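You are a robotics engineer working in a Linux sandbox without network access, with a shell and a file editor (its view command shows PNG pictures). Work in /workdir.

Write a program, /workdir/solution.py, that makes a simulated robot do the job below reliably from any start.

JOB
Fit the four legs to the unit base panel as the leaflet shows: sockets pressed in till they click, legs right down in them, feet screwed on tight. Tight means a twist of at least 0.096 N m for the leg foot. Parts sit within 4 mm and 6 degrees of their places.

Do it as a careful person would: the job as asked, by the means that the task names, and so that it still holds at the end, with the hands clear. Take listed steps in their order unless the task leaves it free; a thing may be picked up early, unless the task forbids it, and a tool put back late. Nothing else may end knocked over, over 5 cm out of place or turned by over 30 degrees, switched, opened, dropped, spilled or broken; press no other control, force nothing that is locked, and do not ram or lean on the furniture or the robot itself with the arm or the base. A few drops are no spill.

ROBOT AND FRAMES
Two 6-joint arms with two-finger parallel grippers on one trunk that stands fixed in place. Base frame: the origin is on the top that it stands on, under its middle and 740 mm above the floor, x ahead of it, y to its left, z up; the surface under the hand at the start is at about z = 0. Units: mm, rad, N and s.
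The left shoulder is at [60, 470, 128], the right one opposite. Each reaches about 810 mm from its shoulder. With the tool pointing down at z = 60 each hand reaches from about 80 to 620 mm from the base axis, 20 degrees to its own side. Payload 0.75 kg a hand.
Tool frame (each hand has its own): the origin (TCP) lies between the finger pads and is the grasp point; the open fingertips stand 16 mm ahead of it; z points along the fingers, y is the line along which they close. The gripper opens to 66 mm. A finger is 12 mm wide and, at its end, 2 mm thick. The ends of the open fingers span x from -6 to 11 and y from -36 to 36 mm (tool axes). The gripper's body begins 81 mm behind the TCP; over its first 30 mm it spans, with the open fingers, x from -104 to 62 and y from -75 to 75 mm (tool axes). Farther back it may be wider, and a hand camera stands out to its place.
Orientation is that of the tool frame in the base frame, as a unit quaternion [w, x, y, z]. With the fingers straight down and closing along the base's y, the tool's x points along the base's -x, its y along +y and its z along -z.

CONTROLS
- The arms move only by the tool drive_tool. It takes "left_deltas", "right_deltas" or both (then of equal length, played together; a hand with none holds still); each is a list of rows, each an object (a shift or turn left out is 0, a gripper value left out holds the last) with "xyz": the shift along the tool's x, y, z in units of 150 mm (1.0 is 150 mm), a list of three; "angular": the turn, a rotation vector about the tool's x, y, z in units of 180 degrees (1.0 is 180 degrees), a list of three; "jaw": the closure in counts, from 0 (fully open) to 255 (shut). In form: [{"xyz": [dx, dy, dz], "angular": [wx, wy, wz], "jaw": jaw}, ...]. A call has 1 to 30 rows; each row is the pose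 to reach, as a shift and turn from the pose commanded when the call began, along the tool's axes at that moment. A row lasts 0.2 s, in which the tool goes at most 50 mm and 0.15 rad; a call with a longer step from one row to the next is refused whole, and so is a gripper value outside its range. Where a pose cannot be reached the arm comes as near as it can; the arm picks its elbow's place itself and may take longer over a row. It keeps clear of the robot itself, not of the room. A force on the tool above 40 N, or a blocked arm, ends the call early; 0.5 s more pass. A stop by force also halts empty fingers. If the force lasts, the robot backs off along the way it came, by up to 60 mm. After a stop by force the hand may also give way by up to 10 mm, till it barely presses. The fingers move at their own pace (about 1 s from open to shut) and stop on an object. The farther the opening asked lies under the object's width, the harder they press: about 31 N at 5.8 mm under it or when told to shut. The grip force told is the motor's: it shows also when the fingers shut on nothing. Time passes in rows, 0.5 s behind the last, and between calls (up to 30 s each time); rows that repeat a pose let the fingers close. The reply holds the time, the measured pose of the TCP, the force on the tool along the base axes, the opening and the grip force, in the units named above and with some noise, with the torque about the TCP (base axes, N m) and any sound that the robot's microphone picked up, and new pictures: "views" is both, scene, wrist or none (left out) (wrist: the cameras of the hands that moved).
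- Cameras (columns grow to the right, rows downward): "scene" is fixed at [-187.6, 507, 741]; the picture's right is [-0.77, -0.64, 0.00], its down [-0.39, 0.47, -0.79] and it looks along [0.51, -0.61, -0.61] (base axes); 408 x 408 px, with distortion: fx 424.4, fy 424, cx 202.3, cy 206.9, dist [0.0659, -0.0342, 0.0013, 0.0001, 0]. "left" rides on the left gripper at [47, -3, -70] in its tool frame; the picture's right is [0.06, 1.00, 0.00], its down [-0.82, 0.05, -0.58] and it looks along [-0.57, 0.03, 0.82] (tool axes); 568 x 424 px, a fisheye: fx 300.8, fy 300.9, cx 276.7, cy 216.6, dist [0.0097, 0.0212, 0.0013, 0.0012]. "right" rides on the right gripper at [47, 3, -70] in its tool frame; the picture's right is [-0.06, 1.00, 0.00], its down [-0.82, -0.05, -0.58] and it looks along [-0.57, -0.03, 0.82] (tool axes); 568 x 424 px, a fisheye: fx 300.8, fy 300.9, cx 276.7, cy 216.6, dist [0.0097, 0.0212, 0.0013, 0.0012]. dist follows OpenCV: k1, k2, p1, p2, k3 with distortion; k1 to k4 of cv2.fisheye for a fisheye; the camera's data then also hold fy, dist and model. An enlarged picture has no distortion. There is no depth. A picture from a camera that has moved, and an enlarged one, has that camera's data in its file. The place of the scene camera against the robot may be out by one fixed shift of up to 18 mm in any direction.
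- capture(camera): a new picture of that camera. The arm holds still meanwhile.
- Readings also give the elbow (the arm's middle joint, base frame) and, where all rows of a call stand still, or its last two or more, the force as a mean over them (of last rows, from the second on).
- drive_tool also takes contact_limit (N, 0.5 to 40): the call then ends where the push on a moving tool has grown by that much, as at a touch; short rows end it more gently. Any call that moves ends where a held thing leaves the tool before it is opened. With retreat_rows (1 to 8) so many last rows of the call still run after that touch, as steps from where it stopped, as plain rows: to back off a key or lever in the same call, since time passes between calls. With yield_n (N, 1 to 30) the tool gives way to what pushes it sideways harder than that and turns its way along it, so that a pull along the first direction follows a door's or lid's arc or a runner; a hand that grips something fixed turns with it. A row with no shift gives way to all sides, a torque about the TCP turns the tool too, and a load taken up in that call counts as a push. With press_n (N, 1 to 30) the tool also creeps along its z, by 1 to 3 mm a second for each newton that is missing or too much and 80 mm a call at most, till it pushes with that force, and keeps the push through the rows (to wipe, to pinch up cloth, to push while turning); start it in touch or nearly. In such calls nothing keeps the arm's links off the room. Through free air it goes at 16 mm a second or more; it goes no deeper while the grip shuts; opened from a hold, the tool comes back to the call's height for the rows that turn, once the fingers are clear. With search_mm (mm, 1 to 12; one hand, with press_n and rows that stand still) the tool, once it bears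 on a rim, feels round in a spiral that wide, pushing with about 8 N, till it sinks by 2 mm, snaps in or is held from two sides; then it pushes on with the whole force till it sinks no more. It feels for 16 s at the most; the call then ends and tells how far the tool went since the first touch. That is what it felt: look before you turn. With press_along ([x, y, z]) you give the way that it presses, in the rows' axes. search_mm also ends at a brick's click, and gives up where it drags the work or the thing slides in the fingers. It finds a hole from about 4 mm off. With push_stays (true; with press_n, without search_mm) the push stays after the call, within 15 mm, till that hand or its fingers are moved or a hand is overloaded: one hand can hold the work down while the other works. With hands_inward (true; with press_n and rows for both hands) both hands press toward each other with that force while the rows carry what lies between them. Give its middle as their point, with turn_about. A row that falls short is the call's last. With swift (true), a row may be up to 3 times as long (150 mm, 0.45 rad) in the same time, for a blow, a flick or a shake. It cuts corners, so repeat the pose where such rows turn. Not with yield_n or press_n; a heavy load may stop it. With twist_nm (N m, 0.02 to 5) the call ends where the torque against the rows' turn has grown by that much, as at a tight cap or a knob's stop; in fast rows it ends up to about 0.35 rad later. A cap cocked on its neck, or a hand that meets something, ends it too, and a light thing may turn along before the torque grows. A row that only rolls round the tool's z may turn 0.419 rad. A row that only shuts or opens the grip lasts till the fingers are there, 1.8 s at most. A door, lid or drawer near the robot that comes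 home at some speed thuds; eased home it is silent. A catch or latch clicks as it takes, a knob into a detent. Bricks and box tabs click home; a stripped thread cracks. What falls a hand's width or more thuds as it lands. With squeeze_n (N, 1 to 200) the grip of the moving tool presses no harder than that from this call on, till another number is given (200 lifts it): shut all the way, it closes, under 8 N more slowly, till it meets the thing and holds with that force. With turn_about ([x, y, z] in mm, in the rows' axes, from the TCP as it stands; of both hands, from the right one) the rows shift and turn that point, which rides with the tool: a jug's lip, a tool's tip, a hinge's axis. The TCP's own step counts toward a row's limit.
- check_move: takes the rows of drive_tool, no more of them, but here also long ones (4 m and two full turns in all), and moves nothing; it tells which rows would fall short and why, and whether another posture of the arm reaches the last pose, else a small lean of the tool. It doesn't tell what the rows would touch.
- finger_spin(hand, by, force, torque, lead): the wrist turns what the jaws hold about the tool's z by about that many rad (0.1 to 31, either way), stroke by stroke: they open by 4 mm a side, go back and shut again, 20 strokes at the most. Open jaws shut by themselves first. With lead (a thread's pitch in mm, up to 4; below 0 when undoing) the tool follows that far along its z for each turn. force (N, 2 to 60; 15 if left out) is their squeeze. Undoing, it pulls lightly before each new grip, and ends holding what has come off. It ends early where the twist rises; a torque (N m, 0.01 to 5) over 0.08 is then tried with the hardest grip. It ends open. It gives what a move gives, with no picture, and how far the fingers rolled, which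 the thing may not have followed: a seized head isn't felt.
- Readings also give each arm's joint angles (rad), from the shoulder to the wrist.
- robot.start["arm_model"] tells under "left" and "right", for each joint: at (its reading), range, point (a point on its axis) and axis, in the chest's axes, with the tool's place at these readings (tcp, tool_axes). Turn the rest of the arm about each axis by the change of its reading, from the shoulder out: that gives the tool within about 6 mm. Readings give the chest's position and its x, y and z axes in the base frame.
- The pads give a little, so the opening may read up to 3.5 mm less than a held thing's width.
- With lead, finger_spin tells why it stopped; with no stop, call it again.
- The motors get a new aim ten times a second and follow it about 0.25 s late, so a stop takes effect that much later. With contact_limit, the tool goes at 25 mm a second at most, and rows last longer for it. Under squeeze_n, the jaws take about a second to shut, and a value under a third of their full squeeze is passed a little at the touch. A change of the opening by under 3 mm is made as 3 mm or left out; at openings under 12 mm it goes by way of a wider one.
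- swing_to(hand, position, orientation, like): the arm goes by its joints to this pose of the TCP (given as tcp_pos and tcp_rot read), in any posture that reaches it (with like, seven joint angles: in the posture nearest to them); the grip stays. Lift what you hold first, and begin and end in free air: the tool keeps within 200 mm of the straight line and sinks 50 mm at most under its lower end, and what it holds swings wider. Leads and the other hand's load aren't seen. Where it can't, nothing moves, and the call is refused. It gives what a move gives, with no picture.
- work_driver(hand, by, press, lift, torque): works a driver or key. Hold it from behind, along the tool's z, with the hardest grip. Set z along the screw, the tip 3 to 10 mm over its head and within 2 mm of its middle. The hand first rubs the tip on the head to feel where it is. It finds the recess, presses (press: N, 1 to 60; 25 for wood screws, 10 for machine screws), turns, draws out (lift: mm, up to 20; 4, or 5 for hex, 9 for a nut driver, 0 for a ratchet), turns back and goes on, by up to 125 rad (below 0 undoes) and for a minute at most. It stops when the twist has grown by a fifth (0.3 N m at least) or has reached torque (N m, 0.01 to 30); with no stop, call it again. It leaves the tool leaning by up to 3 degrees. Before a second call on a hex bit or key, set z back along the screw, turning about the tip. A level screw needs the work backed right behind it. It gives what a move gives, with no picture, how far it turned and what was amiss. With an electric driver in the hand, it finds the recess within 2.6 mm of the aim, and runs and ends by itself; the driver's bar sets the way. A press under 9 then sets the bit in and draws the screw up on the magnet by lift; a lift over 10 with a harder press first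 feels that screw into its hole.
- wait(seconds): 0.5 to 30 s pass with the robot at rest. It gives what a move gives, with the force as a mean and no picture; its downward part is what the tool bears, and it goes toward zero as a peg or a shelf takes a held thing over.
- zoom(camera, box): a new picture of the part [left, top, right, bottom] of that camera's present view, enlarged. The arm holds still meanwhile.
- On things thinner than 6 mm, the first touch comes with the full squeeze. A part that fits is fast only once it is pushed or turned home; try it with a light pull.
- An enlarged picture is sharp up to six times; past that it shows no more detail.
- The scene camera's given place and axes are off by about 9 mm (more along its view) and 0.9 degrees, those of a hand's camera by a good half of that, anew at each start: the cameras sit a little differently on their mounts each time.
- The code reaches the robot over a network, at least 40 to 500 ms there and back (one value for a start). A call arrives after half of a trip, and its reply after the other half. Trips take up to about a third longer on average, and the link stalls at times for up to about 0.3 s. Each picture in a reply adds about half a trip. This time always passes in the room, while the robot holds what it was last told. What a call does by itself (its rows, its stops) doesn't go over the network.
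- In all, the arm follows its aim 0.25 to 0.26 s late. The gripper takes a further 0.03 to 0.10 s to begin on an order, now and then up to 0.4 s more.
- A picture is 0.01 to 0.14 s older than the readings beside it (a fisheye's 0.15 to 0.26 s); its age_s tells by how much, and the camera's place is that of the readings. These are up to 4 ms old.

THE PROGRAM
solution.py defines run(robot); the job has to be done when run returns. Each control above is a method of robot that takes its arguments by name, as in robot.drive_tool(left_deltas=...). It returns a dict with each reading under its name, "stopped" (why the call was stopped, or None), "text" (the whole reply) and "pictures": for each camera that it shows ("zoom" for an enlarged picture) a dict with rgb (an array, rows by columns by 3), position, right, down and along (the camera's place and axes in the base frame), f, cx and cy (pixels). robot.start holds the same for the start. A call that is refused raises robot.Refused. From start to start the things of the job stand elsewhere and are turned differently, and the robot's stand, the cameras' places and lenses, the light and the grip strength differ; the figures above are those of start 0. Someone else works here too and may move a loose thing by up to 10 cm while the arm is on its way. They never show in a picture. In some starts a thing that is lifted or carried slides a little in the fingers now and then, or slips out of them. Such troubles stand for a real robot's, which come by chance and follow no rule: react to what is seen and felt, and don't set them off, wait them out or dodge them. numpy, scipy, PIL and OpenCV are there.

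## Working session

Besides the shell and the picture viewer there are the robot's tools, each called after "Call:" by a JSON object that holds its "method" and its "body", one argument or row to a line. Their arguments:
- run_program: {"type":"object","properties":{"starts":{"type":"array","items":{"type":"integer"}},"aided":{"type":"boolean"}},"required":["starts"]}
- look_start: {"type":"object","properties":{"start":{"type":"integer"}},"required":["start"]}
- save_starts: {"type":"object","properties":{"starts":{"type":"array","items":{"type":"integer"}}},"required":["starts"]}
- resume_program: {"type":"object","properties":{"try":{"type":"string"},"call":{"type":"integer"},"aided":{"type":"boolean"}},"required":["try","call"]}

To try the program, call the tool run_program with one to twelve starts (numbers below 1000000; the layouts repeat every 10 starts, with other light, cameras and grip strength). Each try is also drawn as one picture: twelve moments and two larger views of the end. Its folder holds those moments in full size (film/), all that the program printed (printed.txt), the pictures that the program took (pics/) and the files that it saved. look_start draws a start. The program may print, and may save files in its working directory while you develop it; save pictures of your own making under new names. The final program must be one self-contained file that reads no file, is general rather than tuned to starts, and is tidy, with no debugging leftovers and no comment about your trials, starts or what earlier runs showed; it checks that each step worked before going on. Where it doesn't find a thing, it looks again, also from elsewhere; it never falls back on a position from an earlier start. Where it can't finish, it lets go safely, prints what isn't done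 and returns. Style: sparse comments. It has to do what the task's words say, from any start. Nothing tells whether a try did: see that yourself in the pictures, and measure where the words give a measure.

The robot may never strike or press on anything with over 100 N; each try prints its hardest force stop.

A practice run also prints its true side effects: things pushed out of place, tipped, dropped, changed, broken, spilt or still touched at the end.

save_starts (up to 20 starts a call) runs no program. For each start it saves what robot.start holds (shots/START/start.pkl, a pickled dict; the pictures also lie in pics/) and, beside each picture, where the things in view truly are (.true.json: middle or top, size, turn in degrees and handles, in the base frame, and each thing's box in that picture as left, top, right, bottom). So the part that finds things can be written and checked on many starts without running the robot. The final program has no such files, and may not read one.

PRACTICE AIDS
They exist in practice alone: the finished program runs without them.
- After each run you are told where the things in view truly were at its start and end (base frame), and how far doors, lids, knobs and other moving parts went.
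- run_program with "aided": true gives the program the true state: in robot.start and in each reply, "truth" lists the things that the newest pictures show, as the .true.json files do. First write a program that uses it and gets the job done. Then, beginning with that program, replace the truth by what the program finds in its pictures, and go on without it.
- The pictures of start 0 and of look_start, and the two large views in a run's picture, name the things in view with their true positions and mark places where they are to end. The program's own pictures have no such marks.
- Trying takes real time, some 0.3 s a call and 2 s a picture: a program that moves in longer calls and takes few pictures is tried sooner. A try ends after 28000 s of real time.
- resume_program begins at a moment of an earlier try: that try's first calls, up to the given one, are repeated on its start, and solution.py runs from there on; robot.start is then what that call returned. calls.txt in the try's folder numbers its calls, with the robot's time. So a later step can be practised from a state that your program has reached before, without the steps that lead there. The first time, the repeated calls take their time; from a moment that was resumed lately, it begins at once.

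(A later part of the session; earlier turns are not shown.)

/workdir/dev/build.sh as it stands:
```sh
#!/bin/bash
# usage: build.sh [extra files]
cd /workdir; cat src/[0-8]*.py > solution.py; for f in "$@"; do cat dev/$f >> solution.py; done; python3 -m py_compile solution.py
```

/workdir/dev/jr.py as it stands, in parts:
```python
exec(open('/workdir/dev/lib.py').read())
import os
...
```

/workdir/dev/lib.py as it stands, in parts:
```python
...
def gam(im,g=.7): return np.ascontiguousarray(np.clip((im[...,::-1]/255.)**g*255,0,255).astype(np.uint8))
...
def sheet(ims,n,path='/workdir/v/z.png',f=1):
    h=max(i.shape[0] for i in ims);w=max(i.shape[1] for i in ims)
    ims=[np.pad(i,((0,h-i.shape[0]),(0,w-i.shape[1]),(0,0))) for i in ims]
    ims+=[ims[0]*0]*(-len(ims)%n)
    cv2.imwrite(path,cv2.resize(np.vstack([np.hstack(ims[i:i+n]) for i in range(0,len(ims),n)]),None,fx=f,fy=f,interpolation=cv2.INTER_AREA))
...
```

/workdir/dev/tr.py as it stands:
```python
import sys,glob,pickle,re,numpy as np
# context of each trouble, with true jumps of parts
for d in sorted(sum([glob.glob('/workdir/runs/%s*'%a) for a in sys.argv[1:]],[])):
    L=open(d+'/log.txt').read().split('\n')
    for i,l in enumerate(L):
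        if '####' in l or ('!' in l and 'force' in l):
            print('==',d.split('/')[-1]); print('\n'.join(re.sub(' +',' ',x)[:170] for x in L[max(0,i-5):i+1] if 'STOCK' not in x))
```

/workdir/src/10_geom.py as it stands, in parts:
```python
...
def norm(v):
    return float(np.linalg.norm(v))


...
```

Call:
{"method": "run_program", "body": {
  "starts": [50,51,52,53,54,55,56,57,58,59]
}}

```text
start 50: the program ran to its end; ended at 1988 s after 1175 calls; force stops 0; side effects: none; picture: runs/032_start50/film.png
truly, at the start (base frame, mm): unit leg middle [376.0, -496.0, 48.0], turned 143.0 degrees; unit leg middle [270.0, -415.0, 48.0], turned -88.0 degrees; unit leg middle [475.0, -380.0, 48.0], turned -103.0 degrees; unit leg middle [568.0, -394.0, 48.0], turned -180.0 degrees; leg socket middle [439.0, 293.0, 22.0], turned 123.0 degrees; leg foot middle [416.0, -670.0, 21.0], turned -141.0 degrees; leg socket middle [501.0, 120.0, 22.0], turned 113.0 degrees; leg foot middle [149.0, -296.0, 21.0], turned -32.0 degrees; leg socket middle [274.0, 215.0, 22.0], turned -89.0 degrees; leg foot middle [493.0, -486.0, 21.0], turned -34.0 degrees; leg socket middle [338.0, 138.0, 28.0], turned -90.0 degrees; leg foot middle [689.0, -534.0, 21.0], turned 80.0 degrees; unit base panel middle [400.0, -150.0, 9.0], turned -90.0 degrees
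truly, at the end (base frame, mm): unit leg middle [316.0, -287.0, 71.0], turned 73.0 degrees; unit leg middle [476.0, -288.0, 71.0], turned 177.0 degrees; unit leg middle [478.0, -8.0, 71.0], turned 125.0 degrees; unit leg middle [318.0, -7.0, 71.0], turned -24.0 degrees; leg socket middle [316.0, -287.0, 28.0], turned -155.0 degrees; leg foot middle [318.0, -7.0, 122.0], turned 55.0 degrees; leg socket middle [478.0, -8.0, 28.0], turned 93.0 degrees; leg foot middle [316.0, -287.0, 122.0], turned -151.0 degrees; leg socket middle [475.0, -288.0, 28.0], turned 18.0 degrees; leg foot middle [476.0, -288.0, 122.0], turned -117.0 degrees; leg socket middle [318.0, -7.0, 28.0], turned -107.0 degrees; leg foot middle [478.0, -8.0, 122.0], turned -29.0 degrees; unit base panel middle [397.0, -148.0, 9.0], turned -90.0 degrees
All sockets, legs and feet are fitted.

start 51: the program ran to its end; ended at 1738 s after 1299 calls; force stops 2, the hardest at 40 N; side effects: none; picture: runs/032_start51/film.png
truly, at the start (base frame, mm): unit leg middle [252.0, -438.0, 48.0], turned 76.0 degrees; unit leg middle [337.0, -387.0, 48.0], turned -113.0 degrees; unit leg middle [412.0, -398.0, 48.0], turned 125.0 degrees; unit leg middle [453.0, -471.0, 48.0], turned -70.0 degrees; leg socket middle [483.0, 222.0, 22.0], turned -99.0 degrees; leg foot middle [135.0, -345.0, 21.0], turned 62.0 degrees; leg socket middle [483.0, 141.0, 22.0], turned 5.0 degrees; leg foot middle [218.0, -217.0, 21.0], turned 174.0 degrees; leg socket middle [275.0, 213.0, 22.0], turned -97.0 degrees; leg foot middle [551.0, -507.0, 21.0], turned 157.0 degrees; leg socket middle [338.0, 138.0, 28.0], turned -90.0 degrees; leg foot middle [338.0, -520.0, 21.0], turned -51.0 degrees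; unit base panel middle [400.0, -150.0, 9.0], turned -90.0 degrees; leaflet middle [670.0, -97.0, 133.0], turned -84.0 degrees
truly, at the end (base frame, mm): unit leg middle [319.0, -294.0, 71.0], turned 34.0 degrees; unit leg middle [478.0, -13.0, 71.0], turned 15.0 degrees; unit leg middle [318.0, -14.0, 71.0], turned 12.0 degrees; unit leg middle [479.0, -293.0, 71.0], turned -153.0 degrees; leg socket middle [478.0, -13.0, 28.0], turned -152.0 degrees; leg foot middle [319.0, -294.0, 122.0], turned -19.0 degrees; leg socket middle [479.0, -293.0, 28.0], turned -76.0 degrees; leg foot middle [479.0, -293.0, 122.0], turned 34.0 degrees; leg socket middle [319.0, -294.0, 28.0], turned 3.0 degrees; leg foot middle [318.0, -14.0, 122.0], turned 61.0 degrees; leg socket middle [318.0, -14.0, 28.0], turned -107.0 degrees; leg foot middle [478.0, -13.0, 122.0], turned -53.0 degrees; unit base panel middle [399.0, -153.0, 9.0], turned -90.0 degrees
Trouble: the right arm was stopped: stopped in row 4 (right hand): the force on the tool passed its limit at 40 N (the readings are from after the stop); the commanded pose is now the measured one
Trouble: the right arm was stopped: stopped in row 7 (right hand): the force on the tool passed its limit at 40 N (the readings are from after the stop); the commanded pose is now the measured one
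All sockets, legs and feet are fitted.

start 52: the program ran to its end; ended at 1986 s after 1190 calls; force stops 0; side effects: none; picture: runs/032_start52/film.png
truly, at the start (base frame, mm): unit leg middle [227.0, -432.0, 48.0], turned -118.0 degrees; unit leg middle [355.0, -399.0, 48.0], turned 173.0 degrees; unit leg middle [426.0, -377.0, 48.0], turned -100.0 degrees; unit leg middle [604.0, -337.0, 48.0], turned -77.0 degrees; leg socket middle [422.0, 222.0, 28.0], turned -90.0 degrees; leg foot middle [202.0, -580.0, 21.0], turned 84.0 degrees; leg socket middle [422.0, 138.0, 28.0], turned -90.0 degrees; leg foot middle [139.0, -276.0, 21.0], turned -113.0 degrees; leg socket middle [192.0, 240.0, 22.0], turned -131.0 degrees; leg foot middle [459.0, -481.0, 21.0], turned 156.0 degrees; leg socket middle [338.0, 138.0, 28.0], turned -90.0 degrees; leg foot middle [434.0, -619.0, 21.0], turned -167.0 degrees; unit base panel middle [400.0, -150.0, 9.0], turned -90.0 degrees
truly, at the end (base frame, mm): unit leg middle [315.0, -293.0, 71.0], turned 9.0 degrees; unit leg middle [326.0, -13.0, 71.0], turned -32.0 degrees; unit leg middle [474.0, -300.0, 71.0], turned 163.0 degrees; unit leg middle [486.0, -20.0, 71.0], turned 146.0 degrees; leg socket middle [486.0, -20.0, 28.0], turned -121.0 degrees; leg foot middle [315.0, -293.0, 122.0], turned 52.0 degrees; leg socket middle [474.0, -300.0, 28.0], turned -138.0 degrees; leg foot middle [474.0, -300.0, 122.0], turned 100.0 degrees; leg socket middle [315.0, -293.0, 28.0], turned 69.0 degrees; leg foot middle [486.0, -20.0, 122.0], turned -118.0 degrees; leg socket middle [326.0, -13.0, 28.0], turned -108.0 degrees; leg foot middle [326.0, -13.0, 122.0], turned 17.0 degrees; unit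 base panel middle [400.0, -156.0, 9.0], turned -92.0 degrees
All sockets, legs and feet are fitted.

start 53: the program ran to its end; ended at 1725 s after 1186 calls; force stops 0; side effects: none; picture: runs/032_start53/film.png
truly, at the start (base frame, mm): unit leg middle [165.0, -298.0, 48.0], turned -123.0 degrees; unit leg middle [380.0, -447.0, 48.0], turned -68.0 degrees; unit leg middle [415.0, -386.0, 48.0], turned 92.0 degrees; unit leg middle [490.0, -405.0, 48.0], turned -150.0 degrees; leg socket middle [528.0, 110.0, 22.0], turned 168.0 degrees; leg foot middle [198.0, -459.0, 21.0], turned 25.0 degrees; leg socket middle [422.0, 138.0, 28.0], turned -90.0 degrees; leg foot middle [705.0, -360.0, 21.0], turned 14.0 degrees; leg socket middle [338.0, 222.0, 28.0], turned -90.0 degrees; leg foot middle [401.0, -577.0, 21.0], turned -80.0 degrees; leg socket middle [338.0, 138.0, 28.0], turned -90.0 degrees; leg foot middle [670.0, -554.0, 21.0], turned 111.0 degrees; unit base panel middle [400.0, -150.0, 9.0], turned -90.0 degrees
truly, at the end (base frame, mm): unit leg middle [315.0, -297.0, 71.0], turned 124.0 degrees; unit leg middle [485.0, -23.0, 71.0], turned 165.0 degrees; unit leg middle [475.0, -303.0, 71.0], turned -7.0 degrees; unit leg middle [326.0, -17.0, 71.0], turned 6.0 degrees; leg socket middle [486.0, -23.0, 28.0], turned 143.0 degrees; leg foot middle [315.0, -297.0, 122.0], turned -7.0 degrees; leg socket middle [475.0, -303.0, 28.0], turned -141.0 degrees; leg foot middle [475.0, -303.0, 122.0], turned -106.0 degrees; leg socket middle [315.0, -297.0, 28.0], turned 10.0 degrees; leg foot middle [326.0, -17.0, 122.0], turned 107.0 degrees; leg socket middle [326.0, -17.0, 28.0], turned -109.0 degrees; leg foot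 middle [485.0, -23.0, 122.0], turned 0.0 degrees; unit base panel middle [400.0, -160.0, 9.0], turned -92.0 degrees
All sockets, legs and feet are fitted.

start 54: the program ran to its end; ended at 1832 s after 1164 calls; force stops 0; side effects: none; picture: runs/032_start54/film.png
truly, at the start (base frame, mm): unit leg middle [196.0, -270.0, 48.0], turned 128.0 degrees; unit leg middle [323.0, -399.0, 48.0], turned 66.0 degrees; unit leg middle [392.0, -393.0, 48.0], turned -89.0 degrees; unit leg middle [436.0, -444.0, 48.0], turned -97.0 degrees; leg socket middle [476.0, 278.0, 22.0], turned 62.0 degrees; leg foot middle [215.0, -477.0, 21.0], turned -84.0 degrees; leg socket middle [422.0, 138.0, 28.0], turned -90.0 degrees; leg foot middle [435.0, -640.0, 21.0], turned -5.0 degrees; leg socket middle [338.0, 222.0, 28.0], turned -90.0 degrees; leg foot middle [400.0, -537.0, 21.0], turned 0.0 degrees; leg socket middle [316.0, 73.0, 22.0], turned 0.0 degrees; leg foot middle [519.0, -511.0, 21.0], turned -135.0 degrees; unit base panel middle [400.0, -150.0, 9.0], turned -90.0 degrees; leaflet middle [649.0, -212.0, 133.0], turned -90.0 degrees
truly, at the end (base frame, mm): unit leg middle [318.0, -13.0, 71.0], turned -31.0 degrees; unit leg middle [478.0, -15.0, 71.0], turned -55.0 degrees; unit leg middle [316.0, -294.0, 71.0], turned -172.0 degrees; unit leg middle [476.0, -295.0, 71.0], turned -168.0 degrees; leg socket middle [476.0, -295.0, 28.0], turned -78.0 degrees; leg foot middle [316.0, -294.0, 122.0], turned -106.0 degrees; leg socket middle [318.0, -14.0, 28.0], turned -118.0 degrees; leg foot middle [478.0, -15.0, 122.0], turned 43.0 degrees; leg socket middle [316.0, -294.0, 28.0], turned 9.0 degrees; leg foot middle [476.0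, -295.0, 122.0], turned -72.0 degrees; leg socket middle [478.0, -15.0, 28.0], turned 38.0 degrees; leg foot middle [318.0, -13.0, 122.0], turned 133.0 degrees; unit base panel middle [397.0, -154.0, 9.0], turned -90.0 degrees
All sockets, legs and feet are fitted.

start 55: the program ran to its end; ended at 1963 s after 1187 calls; force stops 0; side effects: none; picture: runs/032_start55/film.png
truly, at the start (base frame, mm): unit leg middle [125.0, -312.0, 48.0], turned 107.0 degrees; unit leg middle [292.0, -416.0, 48.0], turned 36.0 degrees; unit leg middle [436.0, -423.0, 48.0], turned -101.0 degrees; unit leg middle [668.0, -377.0, 48.0], turned 80.0 degrees; leg socket middle [580.0, 241.0, 22.0], turned -153.0 degrees; leg foot middle [238.0, -519.0, 21.0], turned 58.0 degrees; leg socket middle [490.0, 144.0, 22.0], turned 72.0 degrees; leg foot middle [379.0, -631.0, 21.0], turned -54.0 degrees; leg socket middle [458.0, 333.0, 22.0], turned -174.0 degrees; leg foot middle [515.0, -536.0, 21.0], turned 61.0 degrees; leg socket middle [338.0, 138.0, 28.0], turned -90.0 degrees; leg foot middle [750.0, -400.0, 21.0], turned 142.0 degrees; unit base panel middle [400.0, -150.0, 9.0], turned -90.0 degrees
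truly, at the end (base frame, mm): unit leg middle [321.0, -292.0, 71.0], turned 175.0 degrees; unit leg middle [322.0, -12.0, 71.0], turned -159.0 degrees; unit leg middle [481.0, -293.0, 71.0], turned 164.0 degrees; unit leg middle [482.0, -12.0, 71.0], turned -47.0 degrees; leg socket middle [481.0, -293.0, 28.0], turned 138.0 degrees; leg foot middle [481.0, -293.0, 122.0], turned -98.0 degrees; leg socket middle [482.0, -13.0, 28.0], turned 35.0 degrees; leg foot middle [322.0, -12.0, 122.0], turned 145.0 degrees; leg socket middle [321.0, -292.0, 28.0], turned -104.0 degrees; leg foot middle [482.0, -12.0, 122.0], turned 48.0 degrees; leg socket middle [322.0, -12.0, 28.0], turned -106.0 degrees; leg foot middle [321.0, -292.0, 122.0], turned 61.0 degrees; unit base panel middle [401.0, -152.0, 9.0], turned -90.0 degrees
All sockets, legs and feet are fitted.

start 56: the program ran to its end; ended at 1036 s after 792 calls; force stops 1, the hardest at 40 N; side effects: none; picture: runs/032_start56/film.png
truly, at the start (base frame, mm): unit leg middle [134.0, -322.0, 48.0], turned -169.0 degrees; unit leg middle [350.0, -395.0, 48.0], turned -82.0 degrees; unit leg middle [505.0, -333.0, 48.0], turned 151.0 degrees; unit leg middle [572.0, -308.0, 48.0], turned -151.0 degrees; leg socket middle [445.0, 339.0, 22.0], turned -98.0 degrees; leg foot middle [493.0, -436.0, 21.0], turned 91.0 degrees; leg socket middle [461.0, 129.0, 22.0], turned 169.0 degrees; leg foot middle [217.0, -371.0, 21.0], turned 28.0 degrees; leg socket middle [153.0, 149.0, 22.0], turned -20.0 degrees; leg foot middle [297.0, -518.0, 21.0], turned -110.0 degrees; leg socket middle [266.0, 180.0, 22.0], turned 128.0 degrees; leg foot middle [494.0, -559.0, 21.0], turned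 -135.0 degrees; unit base panel middle [400.0, -100.0, 9.0], turned -90.0 degrees
truly, at the end (base frame, mm): unit leg middle [321.0, -239.0, 71.0], turned 12.0 degrees; unit leg middle [478.0, 43.0, 71.0], turned -72.0 degrees; unit leg middle [390.0, -92.0, 39.0], turned 94.0 degrees; unit leg middle [481.0, -237.0, 71.0], turned -141.0 degrees; leg socket middle [320.0, -239.0, 28.0], turned -138.0 degrees; leg foot middle [493.0, -436.0, 21.0], turned 91.0 degrees; leg socket middle [480.0, -237.0, 28.0], turned 174.0 degrees; leg foot middle [217.0, -371.0, 21.0], turned 28.0 degrees; leg socket middle [317.0, 41.0, 28.0], turned -4.0 degrees; leg foot middle [478.0, 43.0, 122.0], turned 12.0 degrees; leg socket middle [477.0, 43.0, 28.0], turned -112.0 degrees; leg foot middle [453.0, -90.0, 44.0], turned -95.0 degrees
Trouble: a leg is not where it was
Trouble: the right arm was stopped: stopped in row 2 (right hand): the force on the tool passed its limit at 40 N (the readings are from after the stop); the commanded pose is now the measured one
Trouble: something is in the way of the right hand
Trouble: something is in the way of the right hand
Trouble: the right arm was stopped: stopped in row 2 (right hand): the held thing left the tool; the commanded pose is now the measured one
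Trouble: something is in the way of the right hand
Not done: foot at 3 of the holes.

start 57: the program ran to its end; ended at 1550 s after 1146 calls; force stops 0; side effects: none; picture: runs/032_start57/film.png
truly, at the start (base frame, mm): unit leg middle [61.0, -328.0, 48.0], turned -172.0 degrees; unit leg middle [269.0, -408.0, 48.0], turned 168.0 degrees; unit leg middle [384.0, -418.0, 48.0], turned -102.0 degrees; unit leg middle [439.0, -407.0, 48.0], turned -96.0 degrees; leg socket middle [372.0, 222.0, 28.0], turned -90.0 degrees; leg foot middle [241.0, -530.0, 21.0], turned 90.0 degrees; leg socket middle [372.0, 138.0, 28.0], turned -90.0 degrees; leg foot middle [152.0, -230.0, 21.0], turned -56.0 degrees; leg socket middle [164.0, 198.0, 22.0], turned 167.0 degrees; leg foot middle [487.0, -497.0, 21.0], turned -47.0 degrees; leg socket middle [288.0, 138.0, 28.0], turned -90.0 degrees; leg foot middle [350.0, -642.0, 21.0], turned 95.0 degrees; unit base panel middle [350.0, -150.0, 9.0], turned -90.0 degrees; leaflet middle [634.0, -107.0, 133.0], turned -95.0 degrees
truly, at the end (base frame, mm): unit leg middle [268.0, -293.0, 71.0], turned 23.0 degrees; unit leg middle [428.0, -294.0, 71.0], turned 65.0 degrees; unit leg middle [429.0, -13.0, 71.0], turned 150.0 degrees; unit leg middle [269.0, -12.0, 71.0], turned -141.0 degrees; leg socket middle [268.0, -293.0, 28.0], turned 95.0 degrees; leg foot middle [268.0, -293.0, 122.0], turned 44.0 degrees; leg socket middle [428.0, -293.0, 28.0], turned -141.0 degrees; leg foot middle [428.0, -294.0, 122.0], turned 151.0 degrees; leg socket middle [269.0, -13.0, 28.0], turned 156.0 degrees; leg foot middle [429.0, -13.0, 122.0], turned -144.0 degrees; leg socket middle [429.0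, -13.0, 28.0], turned -118.0 degrees; leg foot middle [269.0, -12.0, 122.0], turned 87.0 degrees; unit base panel middle [349.0, -153.0, 9.0], turned -90.0 degrees
All sockets, legs and feet are fitted.

start 58: the program ran to its end; ended at 1063 s after 761 calls; force stops 2, the hardest at 40 N; side effects: leg foot is still touched; picture: runs/032_start58/film.png
truly, at the start (base frame, mm): unit leg middle [215.0, -415.0, 48.0], turned -108.0 degrees; unit leg middle [367.0, -423.0, 48.0], turned -151.0 degrees; unit leg middle [435.0, -379.0, 48.0], turned -87.0 degrees; unit leg middle [520.0, -400.0, 48.0], turned -100.0 degrees; leg socket middle [426.0, 283.0, 23.0], turned 25.0 degrees; leg foot middle [233.0, -506.0, 21.0], turned -119.0 degrees; leg socket middle [486.0, 181.0, 22.0], turned -68.0 degrees; leg foot middle [576.0, -613.0, 21.0], turned -146.0 degrees; leg socket middle [271.0, 225.0, 22.0], turned -172.0 degrees; leg foot middle [480.0, -521.0, 21.0], turned -7.0 degrees; leg socket middle [338.0, 138.0, 28.0], turned -90.0 degrees; leg foot middle [221.0, -599.0, 21.0], turned 70.0 degrees; unit base panel middle [400.0, -150.0, 9.0], turned -90.0 degrees
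truly, at the end (base frame, mm): unit leg middle [318.0, -292.0, 71.0], turned 116.0 degrees; unit leg middle [482.0, -14.0, 71.0], turned 72.0 degrees; unit leg middle [478.0, -294.0, 71.0], turned -76.0 degrees; unit leg middle [277.0, -475.0, 258.0], turned -103.0 degrees; leg socket middle [478.0, -294.0, 28.0], turned -150.0 degrees; leg foot middle [233.0, -506.0, 21.0], turned -119.0 degrees; leg socket middle [482.0, -14.0, 28.0], turned -107.0 degrees; leg foot middle [319.0, -475.0, 304.0], turned -118.0 degrees; leg socket middle [318.0, -291.0, 28.0], turned 24.0 degrees; leg foot middle [482.0, -14.0, 122.0], turned -4.0 degrees; leg socket middle [322.0, -11.0, 28.0], turned -102.0 degrees; leg foot middle [221.0, -599.0, 21.0], turned 70.0 degrees; unit base panel middle [400.0, -153.0, 9.0], turned -91.0 degrees
Trouble: a leg is not where it was
Trouble: the right arm was stopped: stopped in row 5 (right hand): the force on the tool passed its limit at 40 N (the readings are from after the stop); the commanded pose is now the measured one
Trouble: something is in the way of the right hand
Trouble: something is in the way of the right hand
Trouble: something is in the way of the right hand
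Trouble: something is in the way of the right hand
Not done: foot at 3 of the holes.

start 59: the program ran to its end; ended at 1941 s after 1281 calls; force stops 0; side effects: none; picture: runs/032_start59/film.png
truly, at the start (base frame, mm): unit leg middle [285.0, -426.0, 48.0], turned -65.0 degrees; unit leg middle [350.0, -430.0, 48.0], turned -62.0 degrees; unit leg middle [433.0, -450.0, 48.0], turned 100.0 degrees; unit leg middle [420.0, -389.0, 48.0], turned -63.0 degrees; leg socket middle [424.0, 291.0, 22.0], turned -125.0 degrees; leg foot middle [211.0, -461.0, 21.0], turned 87.0 degrees; leg socket middle [491.0, 138.0, 22.0], turned -7.0 degrees; leg foot middle [156.0, -269.0, 21.0], turned 154.0 degrees; leg socket middle [227.0, 113.0, 22.0], turned 84.0 degrees; leg foot middle [531.0, -490.0, 21.0], turned -36.0 degrees; leg socket middle [338.0, 138.0, 28.0], turned -90.0 degrees; leg foot middle [705.0, -453.0, 21.0], turned 65.0 degrees; unit base panel middle [400.0, -150.0, 9.0], turned -90.0 degrees
truly, at the end (base frame, mm): unit leg middle [479.0, -295.0, 71.0], turned -165.0 degrees; unit leg middle [323.0, -11.0, 71.0], turned 92.0 degrees; unit leg middle [483.0, -14.0, 71.0], turned -148.0 degrees; unit leg middle [319.0, -292.0, 71.0], turned -148.0 degrees; leg socket middle [478.0, -295.0, 28.0], turned 45.0 degrees; leg foot middle [479.0, -295.0, 122.0], turned -89.0 degrees; leg socket middle [318.0, -292.0, 28.0], turned -80.0 degrees; leg foot middle [323.0, -11.0, 122.0], turned -112.0 degrees; leg socket middle [484.0, -15.0, 28.0], turned 50.0 degrees; leg foot middle [483.0, -14.0, 122.0], turned 109.0 degrees; leg socket middle [324.0, -12.0, 28.0], turned -107.0 degrees; leg foot middle [319.0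, -292.0, 122.0], turned -41.0 degrees; unit base panel middle [401.0, -153.0, 9.0], turned -91.0 degrees
Trouble: the fingers missed the socket
All sockets, legs and feet are fitted.
```

```bash
cd /workdir; ls runs/032_start56; head -3 runs/032_start56/calls.txt | cut -c1-300; ls runs/032_start56/pics | grep png | tail -32 | tr '\n' ' '; echo; ls runs/032_start58/pics | grep png | tail -32 | tr '\n' ' '; echo; grep -n -i -e stop -e snap runs/032_start5[168]/calls.txt | cut -c1-200
```

```text
calls.txt
film
film.png
pics
printed.txt
solution.py
1 0.8 s swing_to
2 2.0 s drive_tool
3 2.8 s swing_to
546_zoom.png 557_zoom.png 561_zoom.png 562_right.png 563_zoom.png 579_zoom.png 583_zoom.png 599_zoom.png 615_zoom.png 630_zoom.png 646_zoom.png 662_zoom.png 677_zoom.png 693_zoom.png 708_zoom.png 724_zoom.png 739_zoom.png 759_zoom.png 770_zoom.png 773_zoom.png 774_right.png 775_zoom.png 789_zoom.png 794_zoom.png 795_right.png 796_zoom.png 800_zoom.png 807_zoom.png 813_zoom.png 820_zoom.png 827_zoom.png 834_zoom.png 
523_zoom.png 527_zoom.png 528_right.png 529_zoom.png 546_zoom.png 549_zoom.png 564_zoom.png 580_zoom.png 596_zoom.png 611_zoom.png 627_zoom.png 643_zoom.png 658_zoom.png 674_zoom.png 689_zoom.png 705_zoom.png 720_zoom.png 739_zoom.png 750_zoom.png 753_zoom.png 754_right.png 755_zoom.png 770_zoom.png 774_zoom.png 775_right.png 776_zoom.png 780_zoom.png 786_zoom.png 792_zoom.png 798_zoom.png 804_zoom.png 810_zoom.png 
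```

View /workdir/runs/032_start58/film.png

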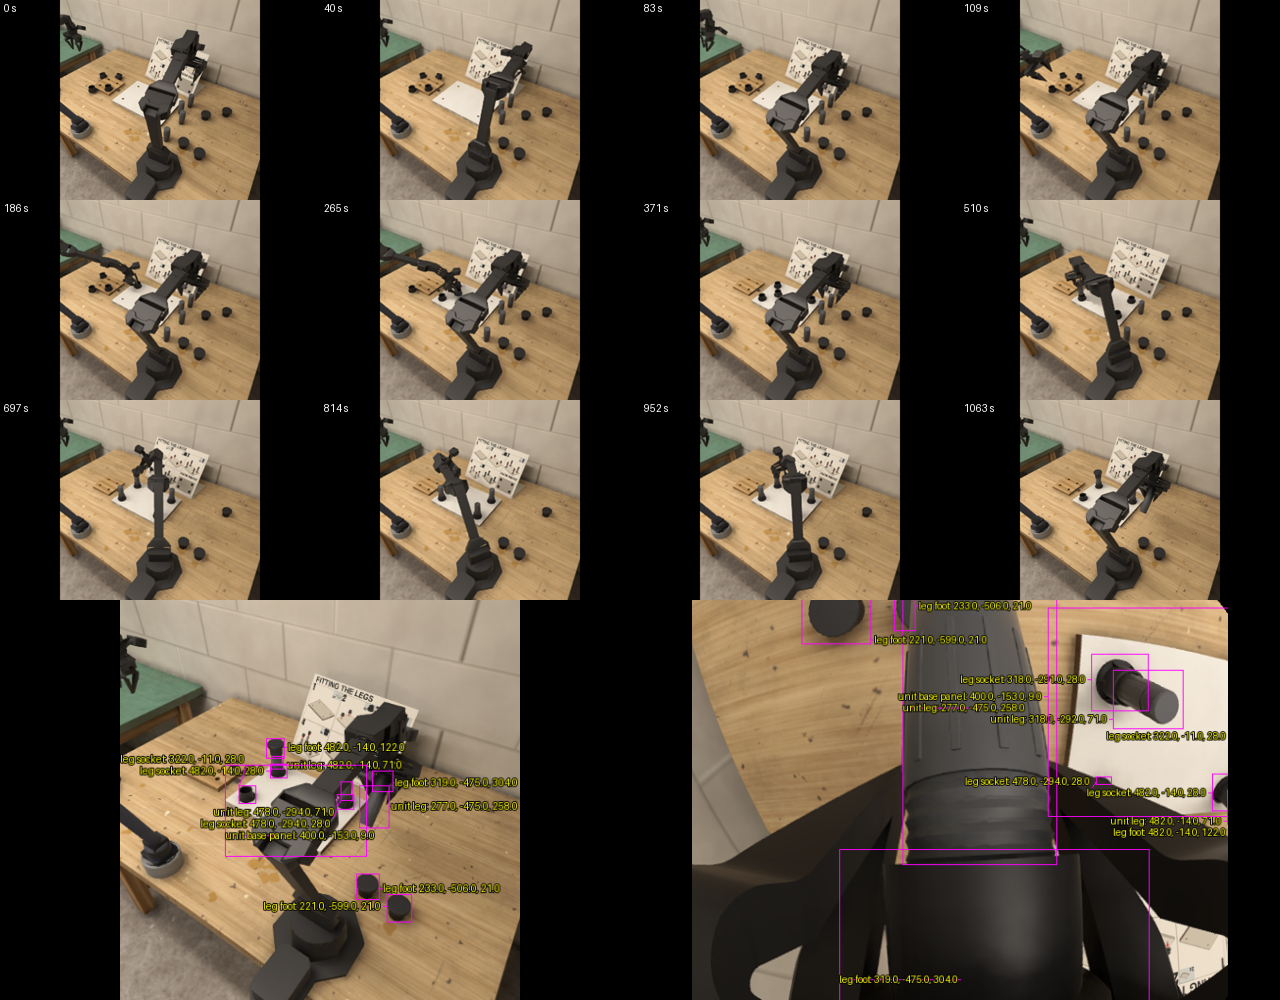

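```bash
cd /workdir; cp solution.py dev/final_v1.txt; dev/build.sh dbg.py
```

```text
(no output)
```

Call:
{"method": "run_program", "body": {
  "starts": [56,58,51],
  "aided": true
}}

```text
start 56: the program ran to its end; ended at 1615 s after 1203 calls; force stops 0; side effects: none; picture: runs/033_start56/film.png
truly, at the start (base frame, mm): unit leg middle [134.0, -322.0, 48.0], turned -169.0 degrees; unit leg middle [350.0, -395.0, 48.0], turned -82.0 degrees; unit leg middle [505.0, -333.0, 48.0], turned 151.0 degrees; unit leg middle [572.0, -308.0, 48.0], turned -151.0 degrees; leg socket middle [445.0, 339.0, 22.0], turned -98.0 degrees; leg foot middle [493.0, -436.0, 21.0], turned 91.0 degrees; leg socket middle [461.0, 129.0, 22.0], turned 169.0 degrees; leg foot middle [217.0, -371.0, 21.0], turned 28.0 degrees; leg socket middle [153.0, 149.0, 22.0], turned -20.0 degrees; leg foot middle [297.0, -518.0, 21.0], turned -110.0 degrees; leg socket middle [266.0, 180.0, 22.0], turned 128.0 degrees; leg foot middle [494.0, -559.0, 21.0], turned -135.0 degrees; unit base panel middle [400.0, -100.0, 9.0], turned -90.0 degrees
truly, at the end (base frame, mm): unit leg middle [313.0, -247.0, 71.0], turned -94.0 degrees; unit leg middle [461.0, 40.0, 71.0], turned -64.0 degrees; unit leg middle [301.0, 33.0, 71.0], turned 88.0 degrees; unit leg middle [474.0, -240.0, 71.0], turned 111.0 degrees; leg socket middle [314.0, -247.0, 28.0], turned -29.0 degrees; leg foot middle [474.0, -240.0, 122.0], turned 15.0 degrees; leg socket middle [473.0, -240.0, 28.0], turned 172.0 degrees; leg foot middle [313.0, -247.0, 122.0], turned -36.0 degrees; leg socket middle [301.0, 33.0, 28.0], turned -12.0 degrees; leg foot middle [461.0, 40.0, 122.0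], turned 18.0 degrees; leg socket middle [461.0, 40.0, 28.0], turned -112.0 degrees; leg foot middle [301.0, 33.0, 122.0], turned -162.0 degrees
All sockets, legs and feet are fitted.

start 58: the program ran to its end; ended at 2044 s after 1443 calls; force stops 0; side effects: none; picture: runs/033_start58/film.png
truly, at the start (base frame, mm): unit leg middle [215.0, -415.0, 48.0], turned -108.0 degrees; unit leg middle [367.0, -423.0, 48.0], turned -151.0 degrees; unit leg middle [435.0, -379.0, 48.0], turned -87.0 degrees; unit leg middle [520.0, -400.0, 48.0], turned -100.0 degrees; leg socket middle [426.0, 283.0, 23.0], turned 25.0 degrees; leg foot middle [233.0, -506.0, 21.0], turned -119.0 degrees; leg socket middle [486.0, 181.0, 22.0], turned -68.0 degrees; leg foot middle [576.0, -613.0, 21.0], turned -146.0 degrees; leg socket middle [271.0, 225.0, 22.0], turned -172.0 degrees; leg foot middle [480.0, -521.0, 21.0], turned -7.0 degrees; leg socket middle [338.0, 138.0, 28.0], turned -90.0 degrees; leg foot middle [221.0, -599.0, 21.0], turned 70.0 degrees; unit base panel middle [400.0, -150.0, 9.0], turned -90.0 degrees
truly, at the end (base frame, mm): unit leg middle [315.0, -288.0, 71.0], turned 11.0 degrees; unit leg middle [477.0, -8.0, 71.0], turned 73.0 degrees; unit leg middle [476.0, -289.0, 71.0], turned -178.0 degrees; unit leg middle [317.0, -8.0, 71.0], turned 68.0 degrees; leg socket middle [475.0, -288.0, 28.0], turned -125.0 degrees; leg foot middle [315.0, -288.0, 122.0], turned -179.0 degrees; leg socket middle [477.0, -8.0, 28.0], turned -107.0 degrees; leg foot middle [317.0, -8.0, 122.0], turned 45.0 degrees; leg socket middle [315.0, -288.0, 28.0], turned 20.0 degrees; leg foot middle [477.0, -8.0, 122.0], turned -1.0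 degrees; leg socket middle [317.0, -8.0, 28.0], turned -110.0 degrees; unit base panel middle [396.0, -148.0, 9.0], turned -90.0 degrees
Trouble: a leg is not where it was
Trouble: a leg is not where it was
All sockets, legs and feet are fitted.

start 51: the program ran to its end; ended at 1678 s after 1301 calls; force stops 0; side effects: none; picture: runs/033_start51/film.png
truly, at the start (base frame, mm): unit leg middle [252.0, -438.0, 48.0], turned 76.0 degrees; unit leg middle [337.0, -387.0, 48.0], turned -113.0 degrees; unit leg middle [412.0, -398.0, 48.0], turned 125.0 degrees; unit leg middle [453.0, -471.0, 48.0], turned -70.0 degrees; leg socket middle [483.0, 222.0, 22.0], turned -99.0 degrees; leg foot middle [135.0, -345.0, 21.0], turned 62.0 degrees; leg socket middle [483.0, 141.0, 22.0], turned 5.0 degrees; leg foot middle [218.0, -217.0, 21.0], turned 174.0 degrees; leg socket middle [275.0, 213.0, 22.0], turned -97.0 degrees; leg foot middle [551.0, -507.0, 21.0], turned 157.0 degrees; leg socket middle [338.0, 138.0, 28.0], turned -90.0 degrees; leg foot middle [338.0, -520.0, 21.0], turned -51.0 degrees; unit base panel middle [400.0, -150.0, 9.0], turned -90.0 degrees; leaflet middle [670.0, -97.0, 133.0], turned -84.0 degrees
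truly, at the end (base frame, mm): unit leg middle [316.0, -291.0, 71.0], turned 33.0 degrees; unit leg middle [477.0, -11.0, 71.0], turned 113.0 degrees; unit leg middle [317.0, -11.0, 71.0], turned 18.0 degrees; unit leg middle [476.0, -292.0, 71.0], turned -153.0 degrees; leg socket middle [477.0, -11.0, 28.0], turned -150.0 degrees; leg foot middle [316.0, -291.0, 122.0], turned -21.0 degrees; leg socket middle [476.0, -291.0, 28.0], turned -76.0 degrees; leg foot middle [476.0, -292.0, 122.0], turned 40.0 degrees; leg socket middle [316.0, -291.0, 28.0], turned 0.0 degrees; leg foot middle [317.0, -11.0, 122.0], turned 66.0 degrees; leg socket middle [317.0, -11.0, 28.0], turned -110.0 degrees; leg foot middle [477.0, -11.0, 122.0], turned -41.0 degrees; unit base panel middle [396.0, -151.0, 9.0], turned -90.0 degrees
Trouble: a foot is not where it was
All sockets, legs and feet are fitted.
```

```bash
cd /workdir; python3 - <<'E'
exec(open('/workdir/dev/lib.py').read())
ims=[]
for d,ns in (('032_start58',['750_zoom','753_zoom','754_right','755_zoom','770_zoom','774_zoom','775_right','776_zoom']),('032_start56',['770_zoom','773_zoom','774_right','775_zoom','789_zoom','794_zoom','795_right','796_zoom'])):
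    for n in ns:
        im=cv2.imread('/workdir/runs/%s/pics/%s.png'%(d,n))[...,::-1]; im=gam(cv2.resize(im,(int(im.shape[1]*300/im.shape[0]),300)),.55)[:,:330].copy(); cv2.putText(im,n,(5,22),0,.7,(0,0,255),2); ims.append(im)
sheet(ims,4)
E
tail -62 runs/032_start58/calls.txt | awk '{printf "%s:%s:%s ", $1,$2,substr($4,1,4)}'; echo; python3 dev/dg.py 033 | cut -c1-250; python3 dev/tr.py 033
```

```text
700:996.5:driv 701:996.7:zoom 702:997.3:capt 703:997.6:zoom 704:1000.1:driv 705:1001.1:driv 706:1002.0:driv 707:1002.9:driv 708:1003.8:driv 709:1004.7:driv 710:1005.6:driv 711:1006.9:driv 712:1008.2:driv 713:1009.5:driv 714:1010.8:driv 715:1012.1:driv 716:1013.0:driv 717:1013.2:zoom 718:1015.6:driv 719:1016.8:driv 720:1017.7:driv 721:1017.9:zoom 722:1018.5:capt 723:1018.9:zoom 724:1019.9:driv 725:1022.9:driv 726:1023.8:driv 727:1024.0:zoom 728:1026.2:driv 729:1027.1:driv 730:1028.2:swin 731:1029.1:driv 732:1030.0:driv 733:1030.2:zoom 734:1032.7:driv 735:1034.2:driv 736:1035.1:driv 737:1036.3:driv 738:1037.2:driv 739:1037.4:zoom 740:1039.1:driv 741:1040.0:driv 742:1040.9:driv 743:1042.3:driv 744:1043.2:driv 745:1043.5:zoom 746:1045.2:driv 747:1046.1:driv 748:1047.0:driv 749:1048.2:driv 750:1049.1:driv 751:1049.3:zoom 752:1051.0:driv 753:1051.9:driv 754:1052.8:driv 755:1054.1:driv 756:1055.0:driv 757:1055.2:zoom 758:1057.3:driv 759:1058.3:driv 760:1059.2:driv 761:1063.3:driv 
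== 033_start51 ['1300', '1674s']
   468 #### trouble a foot is not where it was
   carries 15 | 3r t44 s110 n12 k1 short=0 T 0.43/49 | 1r t30 s170 n8 k1 short=-1 T 0.45/52 | 2r t0 s190 n7 k1 short=0 T 0.53/52 | 0r t0 s190 n7 k1 short=0 T 0.46/46
   weak 308:leg 135/0.69, 468:foot 27/0.18
   moved 468:foot 16mm 0deg
== 033_start56 ['1202', '1609s']
   carries 14 | 3l t44 s120 n11 k1 short=0 T 0.50/-47 | 1l t0 s190 n7 k1 short=0 T 0.07/-21 | 2r t0 s190 n7 k1 short=0 T 0.31/28 | 0r t0 s190 n7 k1 short=-1 T 0.34/40
   weak short 7.48@17
== 033_start58 ['1442', '2039s']
   899 #### trouble a leg is not where it was
   996 #### trouble a leg is not where it was
   carries 16 | 3r t44 s110 n12 k1 short=1 T 0.50/38 | 1r t30 s160 n9 k1 short=-1 T 0.37/46 | 2r t0 s190 n7 k1 short=1 T 0.31/26 | 0r t0 s190 n7 k1 short=0 T 0.42/49
   weak 245:socket 92/0.72, 312:leg 117/0.63, 382:leg 71/0.71, 899:leg 0/0.00, 996:leg 0/0.00
   moved 177:socket 2mm 9deg
== 033_start51
459 532s sunk 3 1.41
463 537s see leg 71 1.00 [ 0. -0.2 2.8 0.1 -0.2 0. ]
464 537s truth placed leg [319, -289, 71] y141 t0; socket [319, -289, 28] y6 t0; panel [399, -149, 9] y-90 t0; 
464 537s ---- carry foot 3 right [ 334.9 -521.3 20.6] 37.00 False
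468 547s see foot 27 0.18 [-15.5 0.2 -1.1 -0. -0. -0. ]
468 547s #### trouble a foot is not where it was
== 033_start58
894 1269s see foot 99 1.00 [-0.3 0.5 1.1 0.3 0.4 0. ]
895 1274s held
897 1275s see foot 93 0.94 [-0.1 0.3 -0.1 -0. -0. -0. ]
898 1275s panel 76 0.83 [ 0.8 1.5 0. 0. -0. -0. ] 0
899 1275s see leg 0 0.00 [0. 0. 0. 0. 0. 0.]
899 1275s #### trouble a leg is not where it was
== 033_start58
991 1394s see foot 77 1.00 [ 0.2 -0. 0.3 -0. 0. 0. ]
992 1397s held
994 1398s see foot 96 0.98 [ 0.3 -0.3 0.5 -0. 0. -0. ]
995 1398s panel 74 1.00 [ 0.5 0.8 0.9 0.1 -0.1 -0.1] 0
996 1398s see leg 0 0.00 [0. 0. 0. 0. 0. 0.]
996 1398s #### trouble a leg is not where it was
```

View /workdir/v/z.png

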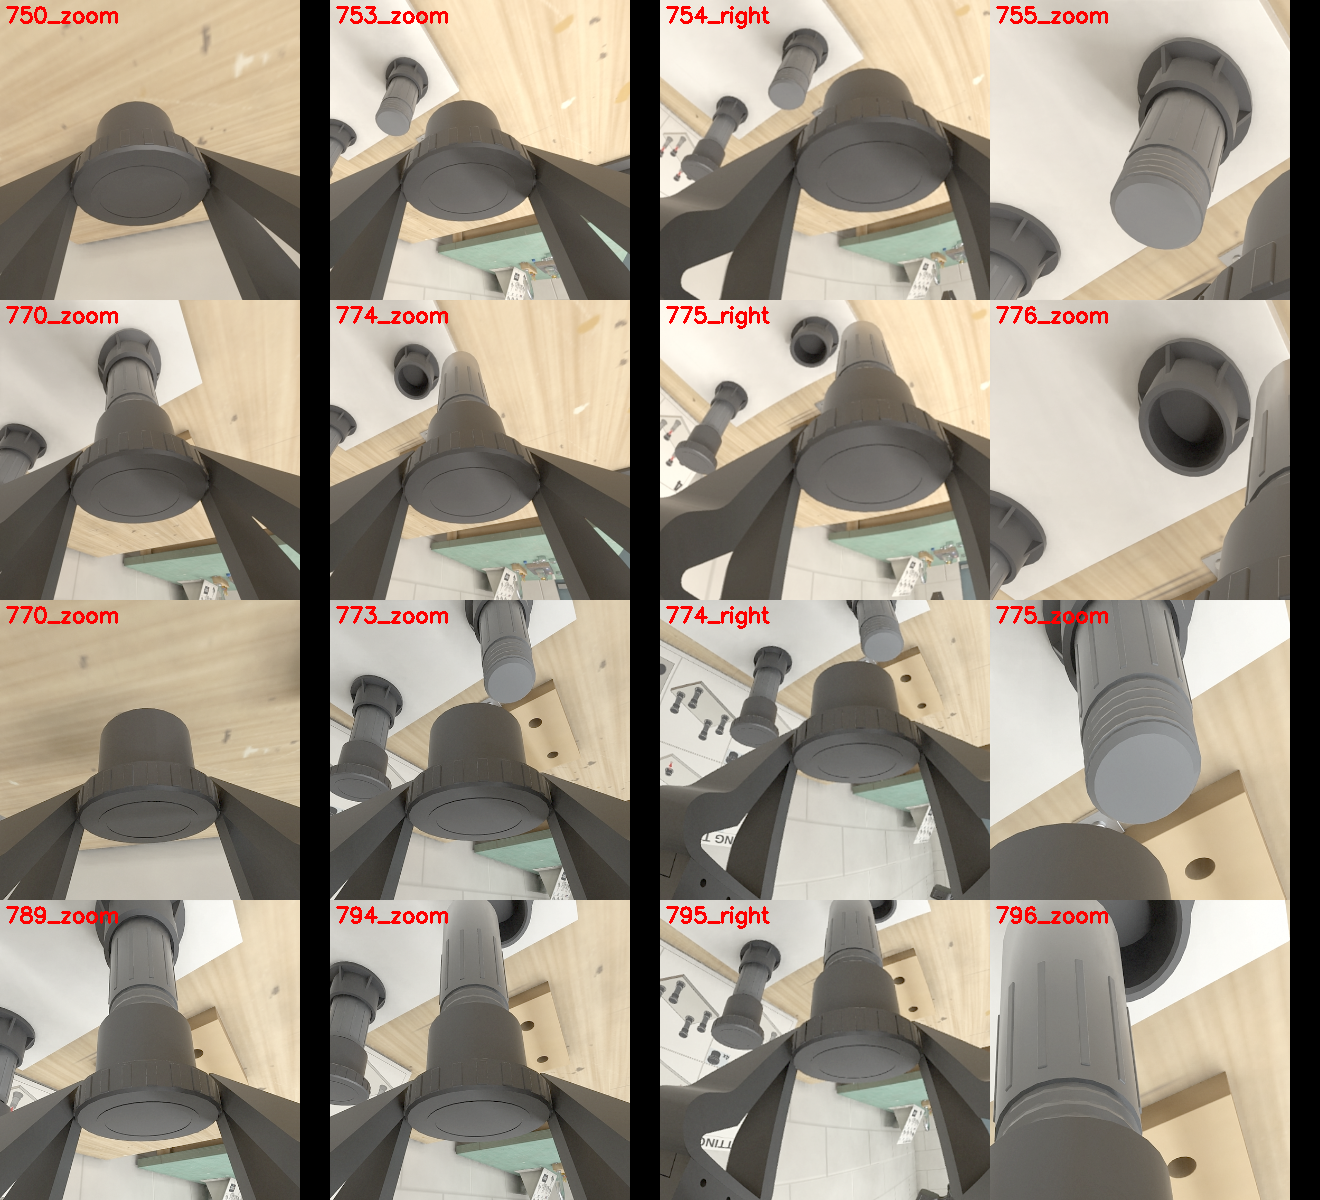

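```bash
cd /workdir; cat > dev/fh.py <<'E'
import glob,re,sys,numpy as np
for d in sorted(sum([glob.glob('/workdir/runs/%s*'%a) for a in sys.argv[1:]],[])):
    kind=None; out=[]; pz=0
    for l in open(d+'/log.txt'):
        w=l.split()
        if len(w)<4 or not w[0].isdigit(): continue
        g=[float(x) for x in re.findall(r'-?\d+\.\d*',l.split('[')[-1])] if '[' in l else []
        if w[2]=='panel' and w[3]!='None' and float(w[4])>.6 and len(g)>=6: pz+=g[2]
        if w[2]=='----': kind=w[4]; hole=w[5]+w[6][0]; hs=[]
        if kind!='foot': continue
        if w[2]=='truth' and w[3]=='over' and 'leg [' in l:
            f,g2=[np.array(eval(x)) for x in re.findall(r'(?:foot|leg) (\[.*?\])',l)[:2]]; over=(f[2]-134,np.linalg.norm((f-g2)[:2])); hs=[]
        if w[2]=='sunk': hs.append(float(w[4]))
        if w[2]=='truth' and w[3]=='placed' and hs:
            out.append('%s o%d/%.0f h%.1f n%d pz%.0f%s'%(hole,*over,hs[-1],len(hs),pz,'' if ', 13' in l.split(';')[0] else ' !'+l.split(';')[0][-30:])); kind=None
    print(d[-2:],' | '.join(out))
E
python3 dev/fh.py 027 029 030 033
```

```text
25 3r o8/1 h1.4 n5 pz-1 | 1r o8/1 h1.6 n5 pz-1 | 2r o11/2 h0.4 n4 pz-0 | 0r o10/3 h1.2 n2 pz0
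27 3r o10/1 h0.5 n1 pz0 | 1r o10/1 h1.1 n6 pz-1 | 2r o9/1 h1.2 n4 pz-1 | 0r o9/1 h1.1 n2 pz0
28 3r o11/1 h0.5 n2 pz-1 | 1r o8/2 h1.4 n5 pz-1 | 2r o9/1 h1.1 n3 pz-1 | 0r o6/1 h1.4 n5 pz-0
29 3r o8/1 h0.1 n1 pz-0 | 1r o9/1 h1.4 n6 pz-1 | 2r o9/1 h1.2 n3 pz-0 | 0r o10/2 h0.2 n2 pz1
30 3r o8/1 h1.2 n3 pz-1 | 1r o6/1 h2.7 n5 pz-1 | 2r o10/1 h1.8 n6 pz-2 | 0r o6/3 h2.2 n5 pz-2
31 3r o8/2 h2.1 n5 pz-1 | 1r o10/2 h1.9 n5 pz-2 | 2r o10/1 h1.7 n6 pz-2 | 0r o8/2 h1.0 n2 pz-2
32 3r o8/3 h1.2 n6 pz-1 | 1r o7/1 h1.1 n3 pz-1 | 2r o10/1 h1.1 n6 pz-1 | 0r o8/0 h0.9 n2 pz0
33 3r o10/1 h1.1 n1 pz-0 | 1r o6/3 h2.5 n5 pz-1 | 2r o7/3 h1.1 n5 pz-1
34 3r o5/2 h1.6 n5 pz-2 | 1r o8/2 h2.3 n5 pz-1 | 2r o8/1 h1.4 n5 pz-2 | 0r o9/1 h1.1 n2 pz-1
35 3r o10/1 h0.8 n3 pz-1 | 1r o11/2 h1.6 n6 pz-2 | 2r o8/1 h-0.1 n2 pz-0 | 0r o9/2 h1.1 n2 pz0
36 3r o8/1 h-0.3 n1 pz-0 | 1r o9/2 h0.2 n2 pz-1 | 2r o7/1 h0.7 n1 pz0 | 0r o9/3 h2.4 n6 pz-0
37 3r o12/2 h0.3 n4 pz0 | 1r o10/1 h1.0 n1 pz-0 | 2r o8/1 h1.9 n3 pz-1 | 0r o8/1 h0.7 n2 pz-0
38 3r o10/1 h0.6 n3 pz-1 | 1r o8/1 h1.3 n4 pz-1 | 2r o10/3 h1.4 n4 pz-0 | 0r o10/1 h-0.5 n2 pz0
39 3r o8/1 h1.2 n2 pz-0 | 1r o10/1 h1.2 n4 pz-1 | 2r o9/2 h1.8 n3 pz0 | 0r o7/4 h2.1 n3 pz-1
40 3r o9/2 h1.4 n4 pz-1 | 1r o8/3 h2.2 n4 pz-0 | 2r o8/0 h1.6 n3 pz-0 | 0r o8/2 h1.3 n4 pz-0
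41 3r o13/1 h1.0 n5 pz-2 | 1r o8/1 h1.7 n3 pz-1 | 2r o12/2 h0.7 n3 pz-1 | 0r o8/2 h0.9 n2 pz-1
42 3r o10/2 h1.8 n4 pz-1 | 1r o8/2 h2.1 n3 pz-1 | 2r o11/2 h1.1 n3 pz-1 | 0r o10/1 h0.6 n2 pz-0
43 3r o9/0 h0.2 n3 pz-0 | 1r o9/3 h1.4 n3 pz-0 | 2r o10/1 h0.0 n2 pz0 | 0r o9/1 h0.9 n1 pz0
44 3r o10/2 h1.1 n5 pz-1 | 1r o6/1 h2.4 n4 pz-2 | 2r o9/1 h1.7 n4 pz-2 | 0r o9/1 h0.5 n2 pz-1
45 3r o8/2 h1.8 n3 pz-1 | 1r o9/1 h1.7 n3 pz-1 | 2r o10/1 h0.7 n2 pz-1 | 0r o9/3 h1.5 n3 pz0
51 3r o10/0 h-0.6 n2 pz0 | 1r o8/0 h0.8 n3 pz-1 | 2r o10/0 h0.7 n2 pz-0 | 0r o9/1 h0.9 n1 pz-0
56 3r o7/4 h1.9 n4 pz-1 | 1r o9/2 h2.1 n4 pz-1 | 2r o8/2 h1.1 n4 pz0 | 0r o9/0 h1.1 n2 pz-1
58 3r o11/1 h0.4 n2 pz-0 | 1r o9/1 h0.3 n3 pz-1 | 2r o8/1 h1.1 n2 pz0 | 0r o10/1 h0.3 n2 pz0
```

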